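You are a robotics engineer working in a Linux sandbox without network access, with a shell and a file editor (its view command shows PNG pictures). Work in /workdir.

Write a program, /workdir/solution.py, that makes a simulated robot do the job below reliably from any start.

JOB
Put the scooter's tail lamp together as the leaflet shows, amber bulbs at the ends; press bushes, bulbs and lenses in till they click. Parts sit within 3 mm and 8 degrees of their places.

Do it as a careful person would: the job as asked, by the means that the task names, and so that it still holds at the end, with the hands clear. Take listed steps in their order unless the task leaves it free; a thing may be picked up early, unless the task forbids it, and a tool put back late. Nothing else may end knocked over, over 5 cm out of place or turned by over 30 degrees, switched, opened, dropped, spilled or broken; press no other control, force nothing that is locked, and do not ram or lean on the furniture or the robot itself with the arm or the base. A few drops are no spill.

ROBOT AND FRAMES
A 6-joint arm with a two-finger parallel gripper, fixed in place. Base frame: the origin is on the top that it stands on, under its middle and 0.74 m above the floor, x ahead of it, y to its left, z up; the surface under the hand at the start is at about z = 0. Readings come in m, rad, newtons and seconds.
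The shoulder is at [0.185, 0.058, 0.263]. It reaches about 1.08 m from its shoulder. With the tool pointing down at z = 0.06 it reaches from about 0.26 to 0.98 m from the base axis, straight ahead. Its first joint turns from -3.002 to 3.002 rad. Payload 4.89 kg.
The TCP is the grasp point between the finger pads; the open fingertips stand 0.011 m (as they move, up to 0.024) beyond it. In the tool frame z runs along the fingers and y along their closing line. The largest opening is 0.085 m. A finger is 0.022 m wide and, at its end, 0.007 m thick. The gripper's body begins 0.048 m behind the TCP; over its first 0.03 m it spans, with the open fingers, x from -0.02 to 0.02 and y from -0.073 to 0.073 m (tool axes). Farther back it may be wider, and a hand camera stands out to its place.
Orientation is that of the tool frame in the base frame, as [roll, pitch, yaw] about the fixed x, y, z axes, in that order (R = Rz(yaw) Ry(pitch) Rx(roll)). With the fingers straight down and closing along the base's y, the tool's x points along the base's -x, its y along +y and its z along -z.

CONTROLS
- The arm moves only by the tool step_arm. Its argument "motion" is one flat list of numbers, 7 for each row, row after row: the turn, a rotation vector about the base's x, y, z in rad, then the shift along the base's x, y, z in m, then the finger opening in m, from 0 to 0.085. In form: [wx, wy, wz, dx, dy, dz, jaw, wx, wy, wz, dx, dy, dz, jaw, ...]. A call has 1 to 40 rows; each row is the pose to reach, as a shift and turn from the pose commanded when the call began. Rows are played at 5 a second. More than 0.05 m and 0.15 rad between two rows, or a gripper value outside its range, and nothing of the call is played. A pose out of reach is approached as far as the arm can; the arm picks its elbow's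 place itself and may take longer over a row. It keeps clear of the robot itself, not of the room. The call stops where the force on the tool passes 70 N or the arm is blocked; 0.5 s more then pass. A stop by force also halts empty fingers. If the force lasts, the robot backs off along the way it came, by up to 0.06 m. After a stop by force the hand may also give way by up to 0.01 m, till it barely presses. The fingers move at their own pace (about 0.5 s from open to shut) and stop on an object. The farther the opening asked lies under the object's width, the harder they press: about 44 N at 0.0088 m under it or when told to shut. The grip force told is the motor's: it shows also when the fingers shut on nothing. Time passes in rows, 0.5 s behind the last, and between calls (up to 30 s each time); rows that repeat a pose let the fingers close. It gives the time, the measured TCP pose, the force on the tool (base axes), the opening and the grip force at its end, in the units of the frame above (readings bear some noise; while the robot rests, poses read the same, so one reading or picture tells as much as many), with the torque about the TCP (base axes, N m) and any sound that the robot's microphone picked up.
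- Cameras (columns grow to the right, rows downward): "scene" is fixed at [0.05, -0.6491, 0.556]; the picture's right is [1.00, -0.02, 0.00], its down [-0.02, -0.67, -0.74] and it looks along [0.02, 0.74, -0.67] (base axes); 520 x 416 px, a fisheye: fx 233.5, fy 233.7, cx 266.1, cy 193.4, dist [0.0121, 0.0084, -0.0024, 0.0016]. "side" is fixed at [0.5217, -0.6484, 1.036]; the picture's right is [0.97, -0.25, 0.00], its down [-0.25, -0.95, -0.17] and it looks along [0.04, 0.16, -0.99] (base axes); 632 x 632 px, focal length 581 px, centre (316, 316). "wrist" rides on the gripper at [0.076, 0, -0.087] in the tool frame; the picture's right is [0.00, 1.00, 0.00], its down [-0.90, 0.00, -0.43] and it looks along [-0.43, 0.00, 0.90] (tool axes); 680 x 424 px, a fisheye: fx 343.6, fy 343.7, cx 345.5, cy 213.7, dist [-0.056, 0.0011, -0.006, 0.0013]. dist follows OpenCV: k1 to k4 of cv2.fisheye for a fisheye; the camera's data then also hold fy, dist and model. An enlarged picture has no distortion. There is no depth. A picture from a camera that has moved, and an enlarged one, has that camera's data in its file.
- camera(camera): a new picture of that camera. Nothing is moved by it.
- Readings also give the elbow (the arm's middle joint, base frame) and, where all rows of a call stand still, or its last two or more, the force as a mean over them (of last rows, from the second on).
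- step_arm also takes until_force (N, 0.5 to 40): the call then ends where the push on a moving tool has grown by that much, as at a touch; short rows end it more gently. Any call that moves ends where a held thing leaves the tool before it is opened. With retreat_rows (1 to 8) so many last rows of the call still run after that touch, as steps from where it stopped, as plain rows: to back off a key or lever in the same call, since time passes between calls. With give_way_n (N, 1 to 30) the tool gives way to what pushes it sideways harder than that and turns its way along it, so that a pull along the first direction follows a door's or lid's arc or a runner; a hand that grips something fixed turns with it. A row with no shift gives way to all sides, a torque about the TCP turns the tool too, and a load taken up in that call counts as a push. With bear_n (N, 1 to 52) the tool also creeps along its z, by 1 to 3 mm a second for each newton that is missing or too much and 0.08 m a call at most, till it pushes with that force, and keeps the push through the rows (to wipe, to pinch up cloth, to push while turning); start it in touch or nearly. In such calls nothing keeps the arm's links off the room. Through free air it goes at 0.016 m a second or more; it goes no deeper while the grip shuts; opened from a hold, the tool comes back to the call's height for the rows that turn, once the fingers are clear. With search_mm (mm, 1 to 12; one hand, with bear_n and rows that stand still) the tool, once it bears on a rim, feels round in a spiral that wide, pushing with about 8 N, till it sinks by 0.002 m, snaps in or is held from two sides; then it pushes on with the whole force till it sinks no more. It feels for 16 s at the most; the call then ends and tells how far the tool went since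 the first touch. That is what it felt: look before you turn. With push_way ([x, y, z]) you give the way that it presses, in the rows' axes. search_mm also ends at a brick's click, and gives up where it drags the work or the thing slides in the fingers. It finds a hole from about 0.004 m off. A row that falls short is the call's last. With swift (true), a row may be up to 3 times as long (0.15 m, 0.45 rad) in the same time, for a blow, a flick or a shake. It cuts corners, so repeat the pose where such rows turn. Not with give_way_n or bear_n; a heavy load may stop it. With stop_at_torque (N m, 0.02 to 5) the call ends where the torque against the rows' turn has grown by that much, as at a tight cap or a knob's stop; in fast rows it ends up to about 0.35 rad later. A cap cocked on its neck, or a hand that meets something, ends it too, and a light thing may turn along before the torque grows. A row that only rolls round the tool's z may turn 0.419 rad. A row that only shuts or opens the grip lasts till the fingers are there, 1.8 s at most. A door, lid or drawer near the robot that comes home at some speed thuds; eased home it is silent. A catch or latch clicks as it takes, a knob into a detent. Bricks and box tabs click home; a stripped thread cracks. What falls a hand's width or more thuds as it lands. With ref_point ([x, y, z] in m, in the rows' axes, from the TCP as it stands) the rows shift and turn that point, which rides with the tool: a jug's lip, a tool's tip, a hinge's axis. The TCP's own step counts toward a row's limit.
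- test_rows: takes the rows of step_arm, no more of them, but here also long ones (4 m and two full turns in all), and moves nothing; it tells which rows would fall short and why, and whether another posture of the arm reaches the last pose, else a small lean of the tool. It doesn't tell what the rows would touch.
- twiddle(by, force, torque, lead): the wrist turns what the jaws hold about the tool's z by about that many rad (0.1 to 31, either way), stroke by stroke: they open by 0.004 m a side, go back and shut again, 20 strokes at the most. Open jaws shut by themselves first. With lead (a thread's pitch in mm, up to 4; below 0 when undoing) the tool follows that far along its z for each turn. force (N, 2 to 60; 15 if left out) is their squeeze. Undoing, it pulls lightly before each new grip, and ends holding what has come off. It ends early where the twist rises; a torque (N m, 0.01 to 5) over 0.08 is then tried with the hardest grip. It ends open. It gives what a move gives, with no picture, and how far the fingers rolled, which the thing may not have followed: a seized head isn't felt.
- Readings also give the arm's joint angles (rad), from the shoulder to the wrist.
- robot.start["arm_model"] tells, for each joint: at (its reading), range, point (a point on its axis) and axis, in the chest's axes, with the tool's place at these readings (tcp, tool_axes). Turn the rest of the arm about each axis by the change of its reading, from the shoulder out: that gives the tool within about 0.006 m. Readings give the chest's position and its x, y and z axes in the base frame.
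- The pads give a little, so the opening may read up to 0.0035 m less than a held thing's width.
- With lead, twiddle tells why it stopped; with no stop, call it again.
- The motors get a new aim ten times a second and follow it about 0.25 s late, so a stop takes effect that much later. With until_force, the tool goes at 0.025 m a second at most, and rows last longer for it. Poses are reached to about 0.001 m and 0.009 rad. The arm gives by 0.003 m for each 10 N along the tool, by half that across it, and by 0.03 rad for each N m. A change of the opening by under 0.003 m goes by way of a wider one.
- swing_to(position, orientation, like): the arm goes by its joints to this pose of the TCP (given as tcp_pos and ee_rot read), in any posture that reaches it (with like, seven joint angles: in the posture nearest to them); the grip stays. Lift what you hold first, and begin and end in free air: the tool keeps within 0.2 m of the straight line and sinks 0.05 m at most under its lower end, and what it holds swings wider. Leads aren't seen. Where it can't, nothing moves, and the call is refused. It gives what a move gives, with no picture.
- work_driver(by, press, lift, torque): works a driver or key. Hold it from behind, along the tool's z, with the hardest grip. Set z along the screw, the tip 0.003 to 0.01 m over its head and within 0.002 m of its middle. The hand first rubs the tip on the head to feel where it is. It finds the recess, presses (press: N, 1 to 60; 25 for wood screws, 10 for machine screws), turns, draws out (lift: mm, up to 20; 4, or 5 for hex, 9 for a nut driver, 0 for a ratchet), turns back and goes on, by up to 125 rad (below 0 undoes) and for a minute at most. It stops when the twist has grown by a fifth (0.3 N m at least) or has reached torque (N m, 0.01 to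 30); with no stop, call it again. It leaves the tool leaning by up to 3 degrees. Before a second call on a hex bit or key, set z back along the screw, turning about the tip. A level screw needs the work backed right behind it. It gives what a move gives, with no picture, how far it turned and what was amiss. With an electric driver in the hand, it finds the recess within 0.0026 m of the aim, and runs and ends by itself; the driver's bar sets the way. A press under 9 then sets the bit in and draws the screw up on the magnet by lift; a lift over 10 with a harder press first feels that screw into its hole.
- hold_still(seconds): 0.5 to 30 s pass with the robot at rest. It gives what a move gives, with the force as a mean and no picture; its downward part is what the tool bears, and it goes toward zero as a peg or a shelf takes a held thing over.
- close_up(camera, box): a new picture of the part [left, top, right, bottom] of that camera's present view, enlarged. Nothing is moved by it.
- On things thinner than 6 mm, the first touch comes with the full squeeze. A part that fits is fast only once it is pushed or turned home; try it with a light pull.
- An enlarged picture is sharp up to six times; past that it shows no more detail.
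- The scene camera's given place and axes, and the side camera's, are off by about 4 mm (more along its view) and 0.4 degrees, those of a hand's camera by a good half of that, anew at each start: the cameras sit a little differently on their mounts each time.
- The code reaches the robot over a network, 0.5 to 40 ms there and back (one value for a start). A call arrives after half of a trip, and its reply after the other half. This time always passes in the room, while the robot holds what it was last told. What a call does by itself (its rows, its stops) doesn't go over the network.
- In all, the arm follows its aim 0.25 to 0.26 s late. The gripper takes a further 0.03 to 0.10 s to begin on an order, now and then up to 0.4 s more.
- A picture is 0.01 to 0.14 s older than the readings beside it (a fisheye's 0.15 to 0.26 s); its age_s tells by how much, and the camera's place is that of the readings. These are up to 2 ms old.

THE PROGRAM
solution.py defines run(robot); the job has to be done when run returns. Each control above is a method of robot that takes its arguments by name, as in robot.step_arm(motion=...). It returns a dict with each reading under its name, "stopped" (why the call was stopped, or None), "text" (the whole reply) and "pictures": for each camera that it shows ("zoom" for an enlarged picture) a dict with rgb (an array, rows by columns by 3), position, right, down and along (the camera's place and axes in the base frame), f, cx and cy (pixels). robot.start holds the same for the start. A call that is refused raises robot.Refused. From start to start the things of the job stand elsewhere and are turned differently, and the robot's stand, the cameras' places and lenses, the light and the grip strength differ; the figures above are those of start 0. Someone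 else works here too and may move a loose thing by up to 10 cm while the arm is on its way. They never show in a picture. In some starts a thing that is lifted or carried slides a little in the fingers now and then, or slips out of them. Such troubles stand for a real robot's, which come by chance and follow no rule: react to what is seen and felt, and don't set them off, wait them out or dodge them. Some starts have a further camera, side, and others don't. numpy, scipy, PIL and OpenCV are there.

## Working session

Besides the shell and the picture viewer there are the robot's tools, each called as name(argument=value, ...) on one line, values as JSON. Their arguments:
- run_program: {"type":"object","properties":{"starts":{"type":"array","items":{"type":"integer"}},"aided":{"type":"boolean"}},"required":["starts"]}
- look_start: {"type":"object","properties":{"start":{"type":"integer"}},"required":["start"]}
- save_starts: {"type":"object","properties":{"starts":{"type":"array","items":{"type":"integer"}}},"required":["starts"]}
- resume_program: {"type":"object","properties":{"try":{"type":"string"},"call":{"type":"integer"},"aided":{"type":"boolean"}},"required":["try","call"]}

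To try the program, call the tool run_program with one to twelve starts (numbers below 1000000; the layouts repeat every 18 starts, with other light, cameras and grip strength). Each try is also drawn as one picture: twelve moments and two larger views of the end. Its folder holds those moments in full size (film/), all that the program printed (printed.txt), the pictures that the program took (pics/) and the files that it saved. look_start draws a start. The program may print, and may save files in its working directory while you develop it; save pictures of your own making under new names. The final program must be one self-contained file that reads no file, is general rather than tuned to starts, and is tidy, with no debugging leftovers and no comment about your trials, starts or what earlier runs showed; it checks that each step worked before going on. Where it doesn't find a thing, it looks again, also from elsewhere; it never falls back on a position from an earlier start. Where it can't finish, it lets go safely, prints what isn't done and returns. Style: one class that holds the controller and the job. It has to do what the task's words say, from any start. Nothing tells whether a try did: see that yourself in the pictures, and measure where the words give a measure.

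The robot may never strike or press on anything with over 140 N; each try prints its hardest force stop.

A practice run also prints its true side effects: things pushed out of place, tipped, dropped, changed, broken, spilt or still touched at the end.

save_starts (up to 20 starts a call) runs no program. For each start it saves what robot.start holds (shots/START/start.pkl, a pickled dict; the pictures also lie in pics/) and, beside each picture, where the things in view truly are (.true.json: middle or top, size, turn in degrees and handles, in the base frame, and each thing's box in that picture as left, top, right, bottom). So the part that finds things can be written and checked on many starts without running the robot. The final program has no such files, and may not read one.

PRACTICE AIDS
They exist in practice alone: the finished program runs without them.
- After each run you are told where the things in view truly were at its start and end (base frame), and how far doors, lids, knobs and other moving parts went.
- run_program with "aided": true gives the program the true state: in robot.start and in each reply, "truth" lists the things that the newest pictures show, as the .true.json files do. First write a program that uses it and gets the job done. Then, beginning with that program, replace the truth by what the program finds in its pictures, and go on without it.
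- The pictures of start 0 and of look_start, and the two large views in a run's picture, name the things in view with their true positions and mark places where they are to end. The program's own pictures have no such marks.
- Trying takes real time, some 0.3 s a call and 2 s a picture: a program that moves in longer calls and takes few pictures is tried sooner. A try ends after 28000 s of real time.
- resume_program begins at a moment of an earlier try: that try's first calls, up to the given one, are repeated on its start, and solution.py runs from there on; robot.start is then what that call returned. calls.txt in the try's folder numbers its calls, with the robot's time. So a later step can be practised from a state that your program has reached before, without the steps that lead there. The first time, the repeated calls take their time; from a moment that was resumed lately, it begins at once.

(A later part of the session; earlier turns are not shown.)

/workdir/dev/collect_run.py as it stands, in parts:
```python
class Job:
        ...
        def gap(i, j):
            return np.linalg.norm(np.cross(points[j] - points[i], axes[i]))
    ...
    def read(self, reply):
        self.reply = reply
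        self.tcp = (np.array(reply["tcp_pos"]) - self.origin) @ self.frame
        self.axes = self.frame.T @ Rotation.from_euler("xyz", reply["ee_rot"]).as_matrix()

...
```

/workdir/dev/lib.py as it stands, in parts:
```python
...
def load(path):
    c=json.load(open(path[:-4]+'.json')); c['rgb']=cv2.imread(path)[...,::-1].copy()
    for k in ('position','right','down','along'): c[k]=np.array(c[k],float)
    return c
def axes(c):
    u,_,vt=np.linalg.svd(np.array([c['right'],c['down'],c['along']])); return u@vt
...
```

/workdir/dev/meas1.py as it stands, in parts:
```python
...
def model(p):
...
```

```bash
cd /workdir; ls; ls runs dev src; cat src/00_head.py src/10_geometry.py
```

```text
dev
pics
runs
shots
solution.py
src
start0
tmp
dev:
base_explore.py
cal3.npy
collect_run.py
dist.py
hous0.json
hous0.py
lib.py
meas1.py
meas2.py
meas3.py
proto1.py
proto2.py
proto3.py
proto4.py
sheet.py
short.sh

runs:
002_start1
003_start0
004_start3
005_start3
006_start3
007_start3
008_start3
009_start3
010_start3
011_start3
012_start3
013_start23
013_start45

src:
00_head.py
10_geometry.py
20_camera.py
30_lamp.py
"""Puts a scooter's tail lamp together: bushes, reflectors, bulbs, seals and lenses, in the leaflet's order.

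All looking is done with the wrist camera. Once the lamp is found, everything is reckoned in the lamp's
frame: the origin is on the bench under its middle, x runs along it and y points to its lugs.
Lengths are in metres, angles in radians, forces in newtons.
"""
import itertools
from types import SimpleNamespace as Record

import cv2
import numpy as np
from scipy.optimize import least_squares
from scipy.spatial.transform import Rotation

# The housing, in the lamp's frame.
SOCKETS, SOCKET_TOP, SOCKET_BORE, SOCKET_WIDTH = (-0.081, -0.02, 0.02, 0.081), 0.034, 0.0092, 0.0147
LUGS, LUG_Y, LUG_TOP = (-0.062, 0.062), 0.047, 0.023
WIDEST = 0.085


# ---------------------------------------------------------------- geometry

UP = np.array([0.0, 0.0, 1.0])


def wrap(angle, period=2 * np.pi):
    return (angle + period / 2) % period - period / 2


def unit(vector):
    return vector / (np.linalg.norm(vector, axis=-1, keepdims=True) + 1e-12)


def about_z(angle):
    c, s = np.cos(angle), np.sin(angle)
    return np.array([[c, -s, 0.0], [s, c, 0.0], [0.0, 0.0, 1.0]])


def about_y(angle):
    c, s = np.cos(angle), np.sin(angle)
    return np.array([[c, 0.0, s], [0.0, 1.0, 0.0], [-s, 0.0, c]])


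def turn(rotvec):
    return Rotation.from_rotvec(rotvec).as_matrix()


def turn_between(first, second):
    return Rotation.from_matrix(second @ first.T).as_rotvec()


def tool_axes(heading, lean=0.0):
    """The camera faces `heading`; a positive lean tips the fingers that way too."""
    return about_z(heading) @ about_y(-lean) @ np.diag([-1.0, 1.0, -1.0])


def heading_and_lean(axes):
    heading = np.arctan2(-axes[0, 1], axes[1, 1])
    fingers = axes[:, 2] @ about_z(heading)
    return heading, np.arctan2(fingers[0], -fingers[2])


def ring(radius, z, count=32):
    angles = np.arange(count) * 2 * np.pi / count
    return np.stack([radius * np.cos(angles), radius * np.sin(angles), np.full(count, z)], -1)


def corners(length, width, z):
    return np.array([[x * length / 2, y * width / 2, z] for x, y in ((1, 1), (-1, 1), (-1, -1), (1, -1))])


def fingertip(opening):
    """How far the fingertips stand beyond the TCP; they swing on parallel links."""
    return np.sqrt(0.0575 ** 2 - (opening / 2 - 0.0057) ** 2) - 0.033


def finger_points(opening):
    """Points on the outside of the finger at +y, in the tool frame."""
    sections = ((0.0, 0.011, 0.0075), (0.008, 0.011, 0.0075), (0.016, 0.011, 0.009), (0.026, 0.011, 0.012),
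                (0.036, 0.0135, 0.016), (0.045, 0.0195, 0.031), (0.057, 0.0195, 0.033))
    return np.array([[x * half, opening / 2 + y * thick, fingertip(opening) - back]
                     for back, half, thick in sections for x in (-1, -0.33, 0.33, 1) for y in (0, 1)])


def hand_balls():
    """The rest of the hand as balls (x, y, z, radius) in the tool frame."""
    balls = [(0, 0, z, 0.042) for z in np.arange(-0.095, -0.25, -0.025)]
    balls += [(x, y, z, 0.01) for x in (-0.008, 0.008) for y in (-0.064, 0.064) for z in (-0.055, -0.072, -0.088)]
    balls += [(-0.054, y, z, 0.005) for y in (-0.017, 0, 0.017) for z in (-0.082, -0.1, -0.12)]
    balls += [(x, y, z, 0.005) for y in (-0.011, 0.011) for x, z in ((0.075, -0.084), (0.095, -0.094), (0.086, -0.115))]
    return np.array(balls)
```

```bash
cd /workdir; cat src/20_camera.py src/30_lamp.py
```

```text
# ---------------------------------------------------------------- pictures
# A view is a picture with its camera: position, axes (rows right, down, along), f and centre.

def project(view, points):
    local = (points - view.position) @ view.axes.T
    if view.dist is None:
        scale = 1 / np.maximum(local[..., 2], 1e-3)
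    else:
        radius = np.hypot(local[..., 0], local[..., 1]) + 1e-12
        angle = np.arctan2(radius, local[..., 2])
        bent = np.minimum(angle, 1.3) ** 2
        scale = angle * np.polyval([*view.dist[::-1], 1.0], bent) / radius
    return local[..., :2] * scale[..., None] * view.f + view.centre


def remounted(view, error):
    """The view with its camera shifted and turned, both along the camera's own axes."""
    return Record(**{**vars(view), "position": view.position + error[:3] @ view.axes,
                     "axes": turn(error[3:6]).T @ view.axes})


def sample(image, pixels, outside=None):
    """Bilinear values of an image at an array of pixel positions."""
    grid = (pixels - 0.5).astype(np.float32).reshape(-1, pixels.shape[-2], 2)
    border = cv2.BORDER_REPLICATE if outside is None else cv2.BORDER_CONSTANT
    values = cv2.remap(image, grid, None, cv2.INTER_LINEAR, borderMode=border, borderValue=outside or 0)
    return values.reshape(*pixels.shape[:-1], *image.shape[2:])


def plane(low, high, cell, z):
    """Middles of the cells of a level grid, as rows (y) by columns (x) by 3."""
    x, y = np.meshgrid(*(np.arange(a + cell / 2, b, cell) for a, b in zip(low, high)))
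    return np.stack([x, y, np.full_like(x, z)], -1)


def blur(image, sigma):
    return cv2.GaussianBlur(image, (0, 0), sigma)


def disc(radius):
    return cv2.getStructuringElement(cv2.MORPH_ELLIPSE, (2 * int(radius) + 1,) * 2)


def peaks(score, spacing, least):
    """Rows and columns of the local maxima above `least`, best first."""
    rows, columns = np.nonzero((score >= cv2.dilate(score, np.ones((spacing, spacing), np.uint8))) & (score > least))
    order = np.argsort(-score[rows, columns])
    return rows[order], columns[order]


def find_edges(image, pixels, normals, reach, ridge=None):
    """Near each pixel, the spot along its normal where the image falls most steeply (or, given a
    ridge's half width in pixels, where a bright line lies). Gives the spots and their contrasts."""
    offsets = np.arange(-reach, reach + 0.01, 0.25)

    def profile(shift):
        return sample(image, pixels[:, None] + (offsets + np.reshape(shift, (-1, 1)))[..., None] * normals[:, None])

    if ridge is None:
        contrast = profile(-1.25) - profile(1.25)
    else:
        middle = (profile(-0.4 * ridge) + profile(0.0) + profile(0.4 * ridge)) / 3
        contrast = middle - (profile(-ridge - 1.5) + profile(ridge + 1.5)) / 2
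    inner = contrast[:, 1:-1]
    is_peak = (inner >= contrast[:, :-2]) & (inner >= contrast[:, 2:])
    rated = np.where(is_peak, inner * np.exp(-0.5 * (offsets[1:-1] / reach) ** 2), 0)
    best, rows = rated.argmax(1), np.arange(len(pixels))
    strength = np.where(rated[rows, best] > 0, inner[rows, best], 0)
    return pixels + offsets[1:-1][best, None] * normals, strength


# ---------------------------------------------------------------- finding the lamp

def brassiness(view):
    return (view.rgb[..., 0] + view.rgb[..., 1]) / 2 - view.rgb[..., 2]


def socket_rings(view, low, high, cell):
    """Places in the plane of the sockets' rims where a brass ring stands out from black, with their scores."""
    grid = plane(low, high, cell, SOCKET_TOP)
    pixels = project(view, grid)
    brass = sample(brassiness(view) / (view.rgb.mean(-1) + 60), pixels, outside=0.0)
    size = int(0.014 / cell)
    radius = np.hypot(*np.mgrid[-size:size + 1, -size:size + 1]) * cell
    rim = (abs(radius - 0.006) < 0.0013).astype(np.float32)
    around = (abs(radius - 0.0115) < 0.002).astype(np.float32)
    bore = (radius < 0.003).astype(np.float32)
    score = cv2.filter2D(brass, -1, rim / rim.sum() - 0.75 * around / around.sum() - 0.25 * bore / bore.sum())
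    rows, columns = peaks(score, int(0.02 / cell) | 1, 0.04)
    return grid[rows, columns][:80], score[rows, columns][:80]


def lamp_candidates(view, low, high, cell):
    """Rows of four rings spaced like the sockets in a black housing, as (score, middle, yaw), best first."""
    rings, scores = socket_rings(view, low, high, cell)
    light = view.rgb.mean(-1)
    floor = np.array([[x, y, SOCKET_TOP] for x in (-0.097, -0.065, -0.035, 0, 0.035, 0.065, 0.097) for y in (-0.016, 0.016)])
    found = []
    for i, j in itertools.combinations(range(len(rings)), 2):
        span = rings[j] - rings[i]
        if abs(np.linalg.norm(span) - 2 * SOCKETS[-1]) > 0.008:
            continue
        middle, yaw = (rings[i] + rings[j]) / 2, np.arctan2(span[1], span[0])
        misses = np.array([np.linalg.norm(rings - middle - x * unit(span), axis=1) for x in SOCKETS])
        darkness = np.median(sample(light, project(view, floor @ about_z(yaw).T + middle * [1, 1, 0])))
        if misses.min(1).max() < 0.005 and darkness < 0.75 * np.median(light[light > 15]):
            found.append((scores[misses.argmin(1)].min(), middle * [1, 1, 0], yaw))
    return sorted(found, key=lambda candidate: -candidate[0])


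def facing_lugs(view, middle, yaw):
    """Of the two ways along the lamp, the one that has the black lugs on its left."""
    spots = np.concatenate([ring(0.008, LUG_TOP, 12) + [x, LUG_Y, 0] for x in LUGS])

    def brightness(angle):
        return sample(view.rgb[..., 0].copy(), project(view, spots @ about_z(angle).T + middle)).mean()

    return min((yaw, wrap(yaw + np.pi)), key=brightness)


def calibrate(views, middle, yaw):
    """Fits the lamp's place and the camera's mounting error to the sockets' rims in several views.
    Gives the middle, the yaw, the error and the remaining misfit in pixels."""
    centres = np.array([[x, 0, SOCKET_TOP] for x in SOCKETS])
    spread = np.array([0.003] * 3 + [0.005] * 3 + [1, 1, 0.002, 1])
    state = np.r_[np.zeros(6), middle, yaw]
    prior = state.copy()

    def pixels(view, x, points):
        return project(remounted(view, x), points @ about_z(x[9]).T + x[6:9])

    def solve(misfits):
        return least_squares(lambda x: np.r_[misfits(x), 0.3 * (x - prior) / spread], state,
                             x_scale=0.001, loss="soft_l1", f_scale=0.5).x

    seen = []
    for view in views:
        rings, _ = socket_rings(view, middle[:2] - 0.11, middle[:2] + 0.11, 0.0005)
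        for centre in centres:
            misses = np.linalg.norm(rings - about_z(yaw) @ centre - middle, axis=1)
            if len(rings) and misses.min() < 0.012:
                seen.append((view, centre, project(view, rings[misses.argmin()])))
    if len(seen) < 10:
        return middle, yaw, np.zeros(6), np.inf
    state = solve(lambda x: np.concatenate([pixels(view, x, centre) - pixel for view, centre, pixel in seen]))

    rims = [(centre + ring(radius, 0), way * ring(1, 0)) for centre in centres
            for radius, way in ((SOCKET_BORE / 2, -1), (SOCKET_WIDTH / 2, 1))]
    points, outward = (np.concatenate(column) for column in zip(*rims))
    images = [np.log(blur(view.rgb[..., :2].mean(-1), 0.7) + 30) for view in views]
    for reach in (3.0, 2.0, 2.0):
        edges = []
        for view, image in zip(views, images):
            at = pixels(view, state, points)
            along = unit(pixels(view, state, points + 1e-4 * np.cross(outward, UP)) - at)
            normals = along[:, ::-1] * [1, -1]
            normals *= np.sign(((pixels(view, state, points + 1e-4 * outward) - at) * normals).sum(1))[:, None]
            spots, contrast = find_edges(image, at, normals, reach)
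            edges.append((view, spots, normals * np.clip(contrast / 0.25, 0, 1)[:, None]))

        def misfits(x):
            return np.concatenate([((pixels(view, x, points) - spots) * normals).sum(1) for view, spots, normals in edges])

        state = solve(misfits)
    return state[6:9], state[9], state[:6], np.median(abs(misfits(state)))
```

```bash
cd /workdir; cat dev/collect_run.py; cat dev/lib.py; cat dev/sheet.py
```

```text
class Job:
    def __init__(self, robot):
        self.robot = robot
        self.origin, self.frame = np.zeros(3), np.eye(3)
        self.mount_error = np.zeros(6)
        self.jaw = WIDEST
        self.read(robot.start)
        model = robot.start["arm_model"]
        points, axes = np.array(model["point"]), np.array(model["axis"])
        def gap(i, j):
            return np.linalg.norm(np.cross(points[j] - points[i], axes[i]))
        self.arm = Record(foot=np.array(robot.start["chest position"]) + points[0], stretch=gap(1, 3) + gap(3, 4),
                          offset=(points[6] - points[0]) @ axes[1], wrist=gap(4, 6), hand=np.linalg.norm(model["tcp"] - points[6]))
        print(self.arm)
        wrist = robot.start["pictures"]["wrist"]
        v = self.view_of(wrist)
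        self.camera = Record(position=(v.position - self.tcp) @ self.axes, axes=v.axes @ self.axes, f=v.f, centre=v.centre, dist=v.dist, size=wrist["rgb"].shape[1::-1])
        self.log=[]

    def read(self, reply):
        self.reply = reply
        self.tcp = (np.array(reply["tcp_pos"]) - self.origin) @ self.frame
        self.axes = self.frame.T @ Rotation.from_euler("xyz", reply["ee_rot"]).as_matrix()

    def view_of(self, picture):
        u, _, vt = np.linalg.svd(np.array([picture["right"], picture["down"], picture["along"]]))
        view = Record(rgb=picture["rgb"].astype(np.float32), position=(picture["position"] - self.origin) @ self.frame,
                      axes=u @ vt @ self.frame, f=np.array([picture["f"], picture.get("fy", picture["f"])]),
                      centre=np.array([picture["cx"], picture["cy"]]), dist=picture.get("dist"))
        return remounted(view, self.mount_error)

    def joints(self, p, R):
        p, R = self.frame @ p + self.origin, self.frame @ R
        w = p - self.arm.hand * R[:, 2] - self.arm.foot
        r = np.hypot(*w[:2])
        if r < 0.24: return None
        q1 = np.arctan2(w[1], w[0]) - np.arcsin(self.arm.offset / r)
        m = np.array([-np.sin(q1), np.cos(q1), 0]); a6 = unit(np.cross(R[:, 2], m))
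        reach = np.linalg.norm(w - self.arm.wrist * a6 - self.arm.offset * m)
        q7 = np.arctan2(np.cross(-a6, R[:, 0]) @ R[:, 2], -a6 @ R[:, 0])
        if reach > self.arm.stretch - 0.008 or abs(q7) > 2.92: return None
        return q1, q7

    def line(self, p, heading, lean, hold=2):
        h0, l0 = heading_and_lean(self.axes); p0 = self.tcp
        q0 = self.reply["joint angles"]; q = self.joints(p, tool_axes(heading, lean))
        guess = (q[0] - q[1]) - (q0[0] - q0[-1]); dh = guess + wrap(heading - h0 - guess)
        n = int(np.ceil(max(np.linalg.norm(p - p0) / .045, np.hypot(dh, lean - l0) / .135, 1)))
        poses = [(p0 + (p - p0) * t, tool_axes(h0 + dh * t, l0 + (lean - l0) * t)) for t in np.arange(1, n + 1) / n]
        poses += poses[-1:] * hold
        for i in range(0, len(poses), 18):
            rows = [[*(self.frame @ turn_between(self.axes, R)), *(self.frame @ (P - self.tcp)), self.jaw] for P, R in poses[i:i + 18]]
            self.read(self.robot.step_arm(motion=[float(x) for r in rows for x in r]))
        if self.reply["stopped"] or np.linalg.norm(self.tcp - p) > .005: print('SHORT', self.reply["stopped"], self.tcp - p)

    def pose_for(self, target, heading, pitch, distance):
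        lean = pitch - np.arctan2(-self.camera.axes[2, 0], self.camera.axes[2, 2])
        R = tool_axes(heading, lean)
        return target - R @ (self.camera.axes[2] * distance + self.camera.position), heading, lean

    def zoom(self, target, half, tag):
        c = self.camera
        uv = project(c, (target - self.tcp) @ self.axes)
        half = min(half, min(c.size) / 2); uv = np.clip(uv, half, np.array(c.size) - half)
        r = self.robot.close_up(camera="wrist", box=[float(x) for x in (*(uv - half), *(uv + half))])
        self.keep(r, "zoom", tag)
        return self.view_of(r["pictures"]["zoom"])

    def keep(self, r, name, tag):
        self.log.append(dict(tag=tag, picture={k: v for k, v in r["pictures"][name].items() if k != "rgb"}, truth=r.get("truth"), tcp=self.reply["tcp_pos"], rot=self.reply["ee_rot"], jaw=self.reply["opening"]))

    def safe(self, p, heading, lean):
        R = tool_axes(heading, lean); B = hand_balls(); P = np.vstack([B[:, :3], [0, .05, .02], [0, -.05, .02]]) @ R.T + p
        rad = np.r_[B[:, 3], .01, .01]
        return self.joints(p, R) is not None and (P[:, 0] + rad).max() < .33 and ((P[:, 2] - rad) - np.clip((P[:, 1] + rad - .165) * 1.45, 0.05, .27)).min() > 0

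    def travel(self, p, heading, lean):
        h0, l0 = heading_and_lean(self.axes)
        z = max(self.tcp[2], p[2], .14)
        a, b = (np.r_[np.minimum(x[:2], [.17, .05]), z] for x in (self.tcp, p))
        if np.linalg.norm(a - self.tcp) > .01 and self.joints(a, tool_axes(h0, l0)): self.line(a, h0, l0, 0)
        if np.linalg.norm(b - p) > .01 and self.joints(b, tool_axes(heading, lean)): self.line(b, heading, lean, 0)
        self.line(p, heading, lean)

    def look(self, target, distance, half, tag, pitches=(0, .2, .44, .7, 1.0)):
        h0, _ = heading_and_lean(self.axes); q0 = self.reply["joint angles"][-1]; options = []
        for pitch in pitches:
            for heading in np.arange(-np.pi, np.pi, np.pi / 12):
                pose = self.pose_for(target, heading, pitch, distance)
                if self.safe(*pose):
                    options.append((pitch + .08 * abs(self.joints(pose[0], tool_axes(*pose[1:]))[1] - q0), pose))
        if not options: print('no look', target); return
        self.travel(*min(options, key=lambda o: o[0])[1])
        return self.zoom(target, half, tag)

    def find_lamp(self):
        foot = self.arm.foot * [1, 1, 0]
        h0, l0 = heading_and_lean(self.axes)
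        self.line(np.r_[self.tcp[:2], .36], h0, l0, 0)
        az = np.arctan2(*(self.tcp - foot)[1::-1])
        self.line(foot + about_z(az) @ [.42, 0, .36], h0, l0, 0)
        earlier = []
        for az in sorted(np.arange(-1.2, 1.3, .4), key=lambda a: abs(a - az * .5)):
            self.line(foot + about_z(az) @ [.42, 0, .36], az, -.05)
            r = self.robot.camera(camera="wrist"); self.keep(r, "wrist", "scan"); view = self.view_of(r["pictures"]["wrist"])
            c = foot + about_z(az) @ [.65, 0, 0]
            found = lamp_candidates(view, c[:2] - .5, c[:2] + .5, .0015)
            print(az, found)
            for _, middle, yaw in found:
                if any(np.linalg.norm(middle - m) < .015 for _, m, _ in earlier): return middle, yaw
            earlier += found

    def work(self):
        middle, yaw = self.find_lamp()
        az = np.arctan2(*(middle - self.arm.foot)[1::-1])
        top = middle + [0, 0, SOCKET_TOP]
        self.line(*self.pose_for(top, az, .3, .34))
        views = [self.zoom(top, 140, "cal")]
        _, middle, yaw = lamp_candidates(views[0], middle[:2] - .15, middle[:2] + .15, .0005)[0]
        yaw = facing_lugs(views[0], middle, yaw); top = middle + [0, 0, SOCKET_TOP]
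        for heading, pitch, distance in ((1.57, .44, .19), (.8, .8, .24), (0, .44, .22), (-1.57, .44, .19), (-2.3, .3, .22)):
            pose = self.pose_for(top, yaw + heading, pitch, distance)
            if self.joints(pose[0], tool_axes(*pose[1:])):
                self.line(*pose); views.append(self.zoom(top, 32 / distance, "cal"))
        middle, yaw, self.mount_error, misfit = calibrate(views, middle, yaw)
        print('LAMP', middle.round(4), round(np.degrees(yaw), 2), (self.mount_error * 1e3).round(2), misfit, len(views))
        self.origin, self.frame = middle, about_z(yaw); self.read(self.reply)
        for x, y in ((.2, -.24), (-.05, -.24), (-.29, -.22), (-.29, -.02), (-.05, -.04), (.22, -.04), (.22, .14), (-.03, .12), (-.29, .19)):
            self.look(np.array([x, y, 0.]), .31, 212, "survey")
        T = {}
        for t in sum((e["truth"] or [] for e in self.log), []) + self.robot.start["truth"]: T[t["name"], tuple(t["centre"])] = t
        P = [((np.array(t["centre"]) - middle) @ self.frame, t["name"]) for t in T.values() if not any(w in t["name"] for w in ("holder", "rest", "washer", "pickup")) and any(w in t["name"] for w in ("bush", "reflector", "bulb", "seal", "lens"))]
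        P = [p for p in P if p[0][0] > -.4]
        while P:
            p = min(P, key=lambda p: np.linalg.norm(p[0] - self.tcp)); P = [q for q in P if q is not p]
            self.look(p[0], .19, 150, "near " + p[1], pitches=(.44, .7, 1.0) if len(P) % 2 else (0, .2, .44, .7, 1.0))
        import pickle
        pickle.dump(dict(log=self.log, middle=middle, yaw=yaw, error=self.mount_error), open("log.pkl", "wb"))

def run(robot):
    Job(robot).work()
import json, numpy as np, cv2, pickle
from scipy.spatial.transform import Rotation as Rot
def load(path):
    c=json.load(open(path[:-4]+'.json')); c['rgb']=cv2.imread(path)[...,::-1].copy()
    for k in ('position','right','down','along'): c[k]=np.array(c[k],float)
    return c
def axes(c):
    u,_,vt=np.linalg.svd(np.array([c['right'],c['down'],c['along']])); return u@vt
def proj(c,P):
    P=np.asarray(P,float); q=(P-c['position'])@axes(c).T
    if c.get('model')=='fisheye':
        r=np.hypot(q[...,0],q[...,1])+1e-12; t=np.arctan2(r,q[...,2]); k=c['dist']; t2=t*t
        s=t*(1+t2*(k[0]+t2*(k[1]+t2*(k[2]+t2*k[3]))))/r
    else: s=1/np.maximum(q[...,2],1e-6)
    return np.stack([c['f']*q[...,0]*s+c['cx'],c.get('fy',c['f'])*q[...,1]*s+c['cy']],-1)
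def ray(c,uv):
    uv=np.asarray(uv,float); x=(uv[...,0]-c['cx'])/c['f']; y=(uv[...,1]-c['cy'])/c.get('fy',c['f'])
    if c.get('model')=='fisheye':
        td=np.hypot(x,y)+1e-12; t=td.copy(); k=c['dist']
        for _ in range(12):
            t2=t*t; t=td/(1+t2*(k[0]+t2*(k[1]+t2*(k[2]+t2*k[3]))))
        d=np.stack([x/td*np.sin(t),y/td*np.sin(t),np.cos(t)],-1)
    else:
        d=np.stack([x,y,np.ones_like(x)],-1); d/=np.linalg.norm(d,axis=-1,keepdims=True)
    return d@axes(c)
def onplane(c,uv,z):
    d=ray(c,uv); return c['position']+d*((z-c['position'][2])/d[...,2])[...,None]
def ortho(c,centre,yaw,w,h,res,z):
    u,v=np.meshgrid((np.arange(int(w/res))-w/res/2)*res,-(np.arange(int(h/res))-h/res/2)*res)
    P=np.stack([centre[0]+u*np.cos(yaw)-v*np.sin(yaw),centre[1]+u*np.sin(yaw)+v*np.cos(yaw),np.full_like(u,z)],-1)
    uv=proj(c,P).astype(np.float32)-0.5
    return cv2.remap(c['rgb'],uv[...,0],uv[...,1],cv2.INTER_CUBIC)
def truth(s):
    T={}
    for c in ['scene','wrist','side']:
        try:
            for t in json.load(open(f'shots/{s}/pics/000_{c}.true.json'))['things']: T[(t['name'],tuple(t['centre']))]=t
        except FileNotFoundError: pass
    return list(T.values())
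def save(p,rgb): cv2.imwrite(p,np.ascontiguousarray(rgb[...,::-1]))
def grid(ims,n):
    h=max(i.shape[0] for i in ims); w=max(i.shape[1] for i in ims)
    ims=[np.pad(i,((0,h-i.shape[0]),(0,w-i.shape[1]),(0,0))) for i in ims]
    while len(ims)%n: ims.append(np.zeros_like(ims[0]))
    return np.vstack([np.hstack(ims[i:i+n]) for i in range(0,len(ims),n)])
def corrected(c,x):
    """x: camera-frame shift (3) and turn (3)"""
    A=axes(c); d=dict(c); d['position']=c['position']+x[:3]@A
    A2=Rot.from_rotvec(x[3:6]).as_matrix().T@A
    d['right'],d['down'],d['along']=A2; return d
def samp(img,uv):
    uv=(uv-0.5).astype(np.float32); sh=uv.shape[:-1]; uv=uv.reshape(-1,sh[-1],2)
    return cv2.remap(img,uv[...,0],uv[...,1],cv2.INTER_LINEAR,borderMode=cv2.BORDER_REPLICATE).reshape(*sh,*img.shape[2:])
def find_edges(c,img,P,T,N,pol,rng):
    """P points, T tangents, N outward; pol +1: brighter inside; 0 any. returns uv, n2, weight"""
    uv=proj(c,P); t=proj(c,P+1e-4*T)-uv; n=np.stack([t[:,1],-t[:,0]],-1); n/=np.linalg.norm(n,axis=1,keepdims=True)+1e-12
    n*=np.sign(((proj(c,P+1e-4*N)-uv)*n).sum(1))[:,None]
    s=np.arange(-rng-1,rng+1.01,0.25); pr=samp(img,uv[:,None]+s[None,:,None]*n[:,None])
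    g=pr[:,:-8]-pr[:,8:]; s=s[4:-4]
    if g.ndim==3: g=np.linalg.norm(g,axis=-1)
    else: g=np.where(pol[:,None]==0,abs(g),g*pol[:,None])
    i=np.argmax(g*np.exp(-.5*(s/rng)**2),1); k=np.arange(len(i))
    for _ in range(4):
        i=np.clip(i,1,len(s)-2); i=i+np.sign(g[k,i+1]-g[k,i-1]).astype(int)*(np.maximum(g[k,i+1],g[k,i-1])>g[k,i])
    ok=(i>0)&(i<len(s)-1); i=np.clip(i,1,len(s)-2)
    a,b,d=g[k,i-1],g[k,i],g[k,i+1]; o=s[i]+.25*np.clip(.5*(a-d)/(a-2*b+d-1e-9),-1,1)
    h,w=img.shape[:2]; ok&=(uv[:,0]>rng)&(uv[:,0]<w-rng)&(uv[:,1]>rng)&(uv[:,1]<h-rng)
    return uv+o[:,None]*n,n,b*ok
def circle(c,r,n=32):
    a=np.arange(n)*2*np.pi/n; N=np.stack([np.cos(a),np.sin(a),0*a],-1); return np.array(c)+r*N,np.stack([-N[:,1],N[:,0],0*a],-1),N
def rect(c,hx,hy,n=12):
    s=np.linspace(-.88,.88,n); P=[];T=[];N=[]
    for nx,ny in((1,0),(0,1),(-1,0),(0,-1)):
        P.append(np.stack([nx*hx+abs(ny)*s*hx,ny*hy+abs(nx)*s*hy,0*s],-1)); T.append(np.tile([-ny,nx,0.],(n,1))); N.append(np.tile([nx,ny,0.],(n,1)))
    return np.array(c)+np.vstack(P),np.vstack(T),np.vstack(N)
def Rz(a): return Rot.from_euler('z',a).as_matrix()
import sys,glob; sys.path.insert(0,'dev')
from lib import *
run,a,b=sys.argv[1],int(sys.argv[2]),int(sys.argv[3]); n=int(sys.argv[4]) if len(sys.argv)>4 else 6; S=int(sys.argv[5]) if len(sys.argv)>5 else 300
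F=sorted(f for f in glob.glob(f'runs/{run}*/pics/*.png') if '/000_' not in f)
F=sorted(F,key=lambda f:int(f.split('/')[-1].split('_')[0]))
I=[]
for i,f in list(enumerate(F))[a:b]:
    im=cv2.imread(f)[...,::-1]; k=S/max(im.shape[:2]); im=cv2.resize(im,None,fx=k,fy=k,interpolation=cv2.INTER_AREA)
    cv2.putText(im,'%d:%s'%(i,f.split('/')[-1][:3]),(3,14),0,.5,(0,255,0),1); I.append(im)
save('tmp/a.png',grid(I,n)); print(len(F))
```

```bash
cd /workdir; python3 dev/sheet.py 013_start23 0 48 8 240; python3 -c "
import pickle,numpy as np
s=pickle.load(open('shots/0/start.pkl','rb'))
m=s['arm_model']
print(m.keys())
for k in m: print(k, np.round(m[k],4).tolist() if not isinstance(m[k],str) else m[k])
print([k for k in s])
"; cat runs/013_start23/printed.txt | cut -c1-200 | head -40
```

```text
32
dict_keys(['at', 'range', 'point', 'axis', 'slides', 'tcp', 'tool_axes'])
at [-1.139, 0.2812, 0.0, 1.6609, 1.9422, 1.5712, -1.1406]
range [[-2.9671, 2.9671], [-1.6581, 1.9548], [0.0, 0.0], [0.0349, 2.8623], [-1.1519, 4.7648], [-2.9671, 2.9671], [-3.0543, 3.0543]]
point [[0.06, 0.0, 0.0], [0.1853, 0.0578, 0.0], [0.1853, 0.0578, 0.0], [0.1157, -0.1042, 0.4083], [0.2686, -0.436, 0.2662], [0.3839, -0.3828, 0.2662], [0.4258, -0.4737, 0.1662]]
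axis [[0.0, 0.0, 1.0], [0.9082, 0.4185, 0.0], [0.0, 0.0, 0.0], [0.9082, 0.4185, 0.0], [-0.9082, -0.4185, 0.0], [-0.4185, 0.9082, -0.0002], [-0.0003, -0.0004, -1.0]]
namespace(foot=array([6.00e-02, 1.00e-04, 2.63e-01]), stretch=np.float64(0.8170947945855072), offset=np.float64(0.13402648), wrist=np.float64(0.14144621883274539), hand=np.float64(0.14200000000000002)
-0.3999999999999999 [(np.float32(0.12298993), array([ 0.74818965, -0.32702192,  0.        ]), np.float64(-0.7853981633974295))]
2.220446049250313e-16 [(np.float32(0.12180458), array([ 0.74775, -0.32365,  0.     ]), np.float64(-0.7853981633974483))]
LAMP [ 0.7556 -0.3333 -0.0011] -44.71 [-1.64 -1.49 -3.39 -3.75 -0.02 -3.8 ] 0.48322892280705576 6
SHORT None [-0.00173803 -0.02600543  0.01554178]
SHORT None [-0.02600108 -0.00021251  0.03774178]Traceback (most recent call last):
  File "<string>", line 6, in <module>
    for k in m: print(k, np.round(m[k],4).tolist() if not isinstance(m[k],str) else m[k])
                         ~~~~~~~~^^^^^^^^
    return _wrapfunc(a, 'round', decimals=decimals, out=out)
    return _wrapit(obj, method, *args, **kwds)
    result = getattr(arr, method)(*args, **kwds)
numpy._core._exceptions._UFuncOutputCastingError: Cannot cast ufunc 'multiply' output from dtype('float64') to dtype('bool') with casting rule 'same_kind'
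```

View /workdir/tmp/a.png

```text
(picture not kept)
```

```bash
cd /workdir; python3 - <<'E'
s=open('dev/collect_run.py').read()
s=s.replace('wrist=gap(4, 6), hand=np.linalg.norm(model["tcp"] - points[6]))','wrist=abs((points[6] - points[5]) @ axes[5]), hand=abs((model["tcp"] - points[5]) @ axes[6]))')
open('dev/collect_run.py','w').write(s)
E
cat src/00_head.py src/10_geometry.py src/20_camera.py src/30_lamp.py dev/collect_run.py > solution.py; python3 -c "
import pickle
L=pickle.load(open('runs/013_start23/log.pkl','rb'))
print(L['log'][20]['truth'][:3]); print(L['log'][20]['picture'])
"; ls runs/013_start23; ls runs/013_start23/pics | head -8
```

```text
[{'name': 'square reflector', 'centre': [0.509, -0.384, 0.012], 'size': [0.047, 0.047, 0.024], 'yaw': 32.0, 'tilt': 0, 'foot_top_z': [0.0, 0.024]}, {'name': 'square grey seal', 'centre': [0.623, -0.105, 0.011], 'size': [0.059, 0.059, 0.003], 'yaw': -28.0, 'tilt': 0, 'foot_top_z': [0.009, 0.012]}, {'name': 'long reflector', 'centre': [0.576, -0.256, 0.012], 'size': [0.083, 0.047, 0.024], 'yaw': 35.0, 'tilt': 0, 'foot_top_z': [0.0, 0.024]}]
{'position': array([ 0.9919, -0.3471,  0.1977]), 'right': array([ 0.003 , -1.    ,  0.0057]), 'down': array([-9.082e-01, -4.000e-04,  4.186e-01]), 'along': array([-0.4186, -0.0065, -0.9082]), 'f': 606.9, 'cx': 424.1, 'cy': 449.9, 'age_s': 0.21}
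calls.txt
film
film.png
log.pkl
pics
printed.txt
solution.py
000_scene.json
000_scene.png
000_side.json
000_side.png
000_wrist.json
000_wrist.png
004_wrist.json
004_wrist.png
```

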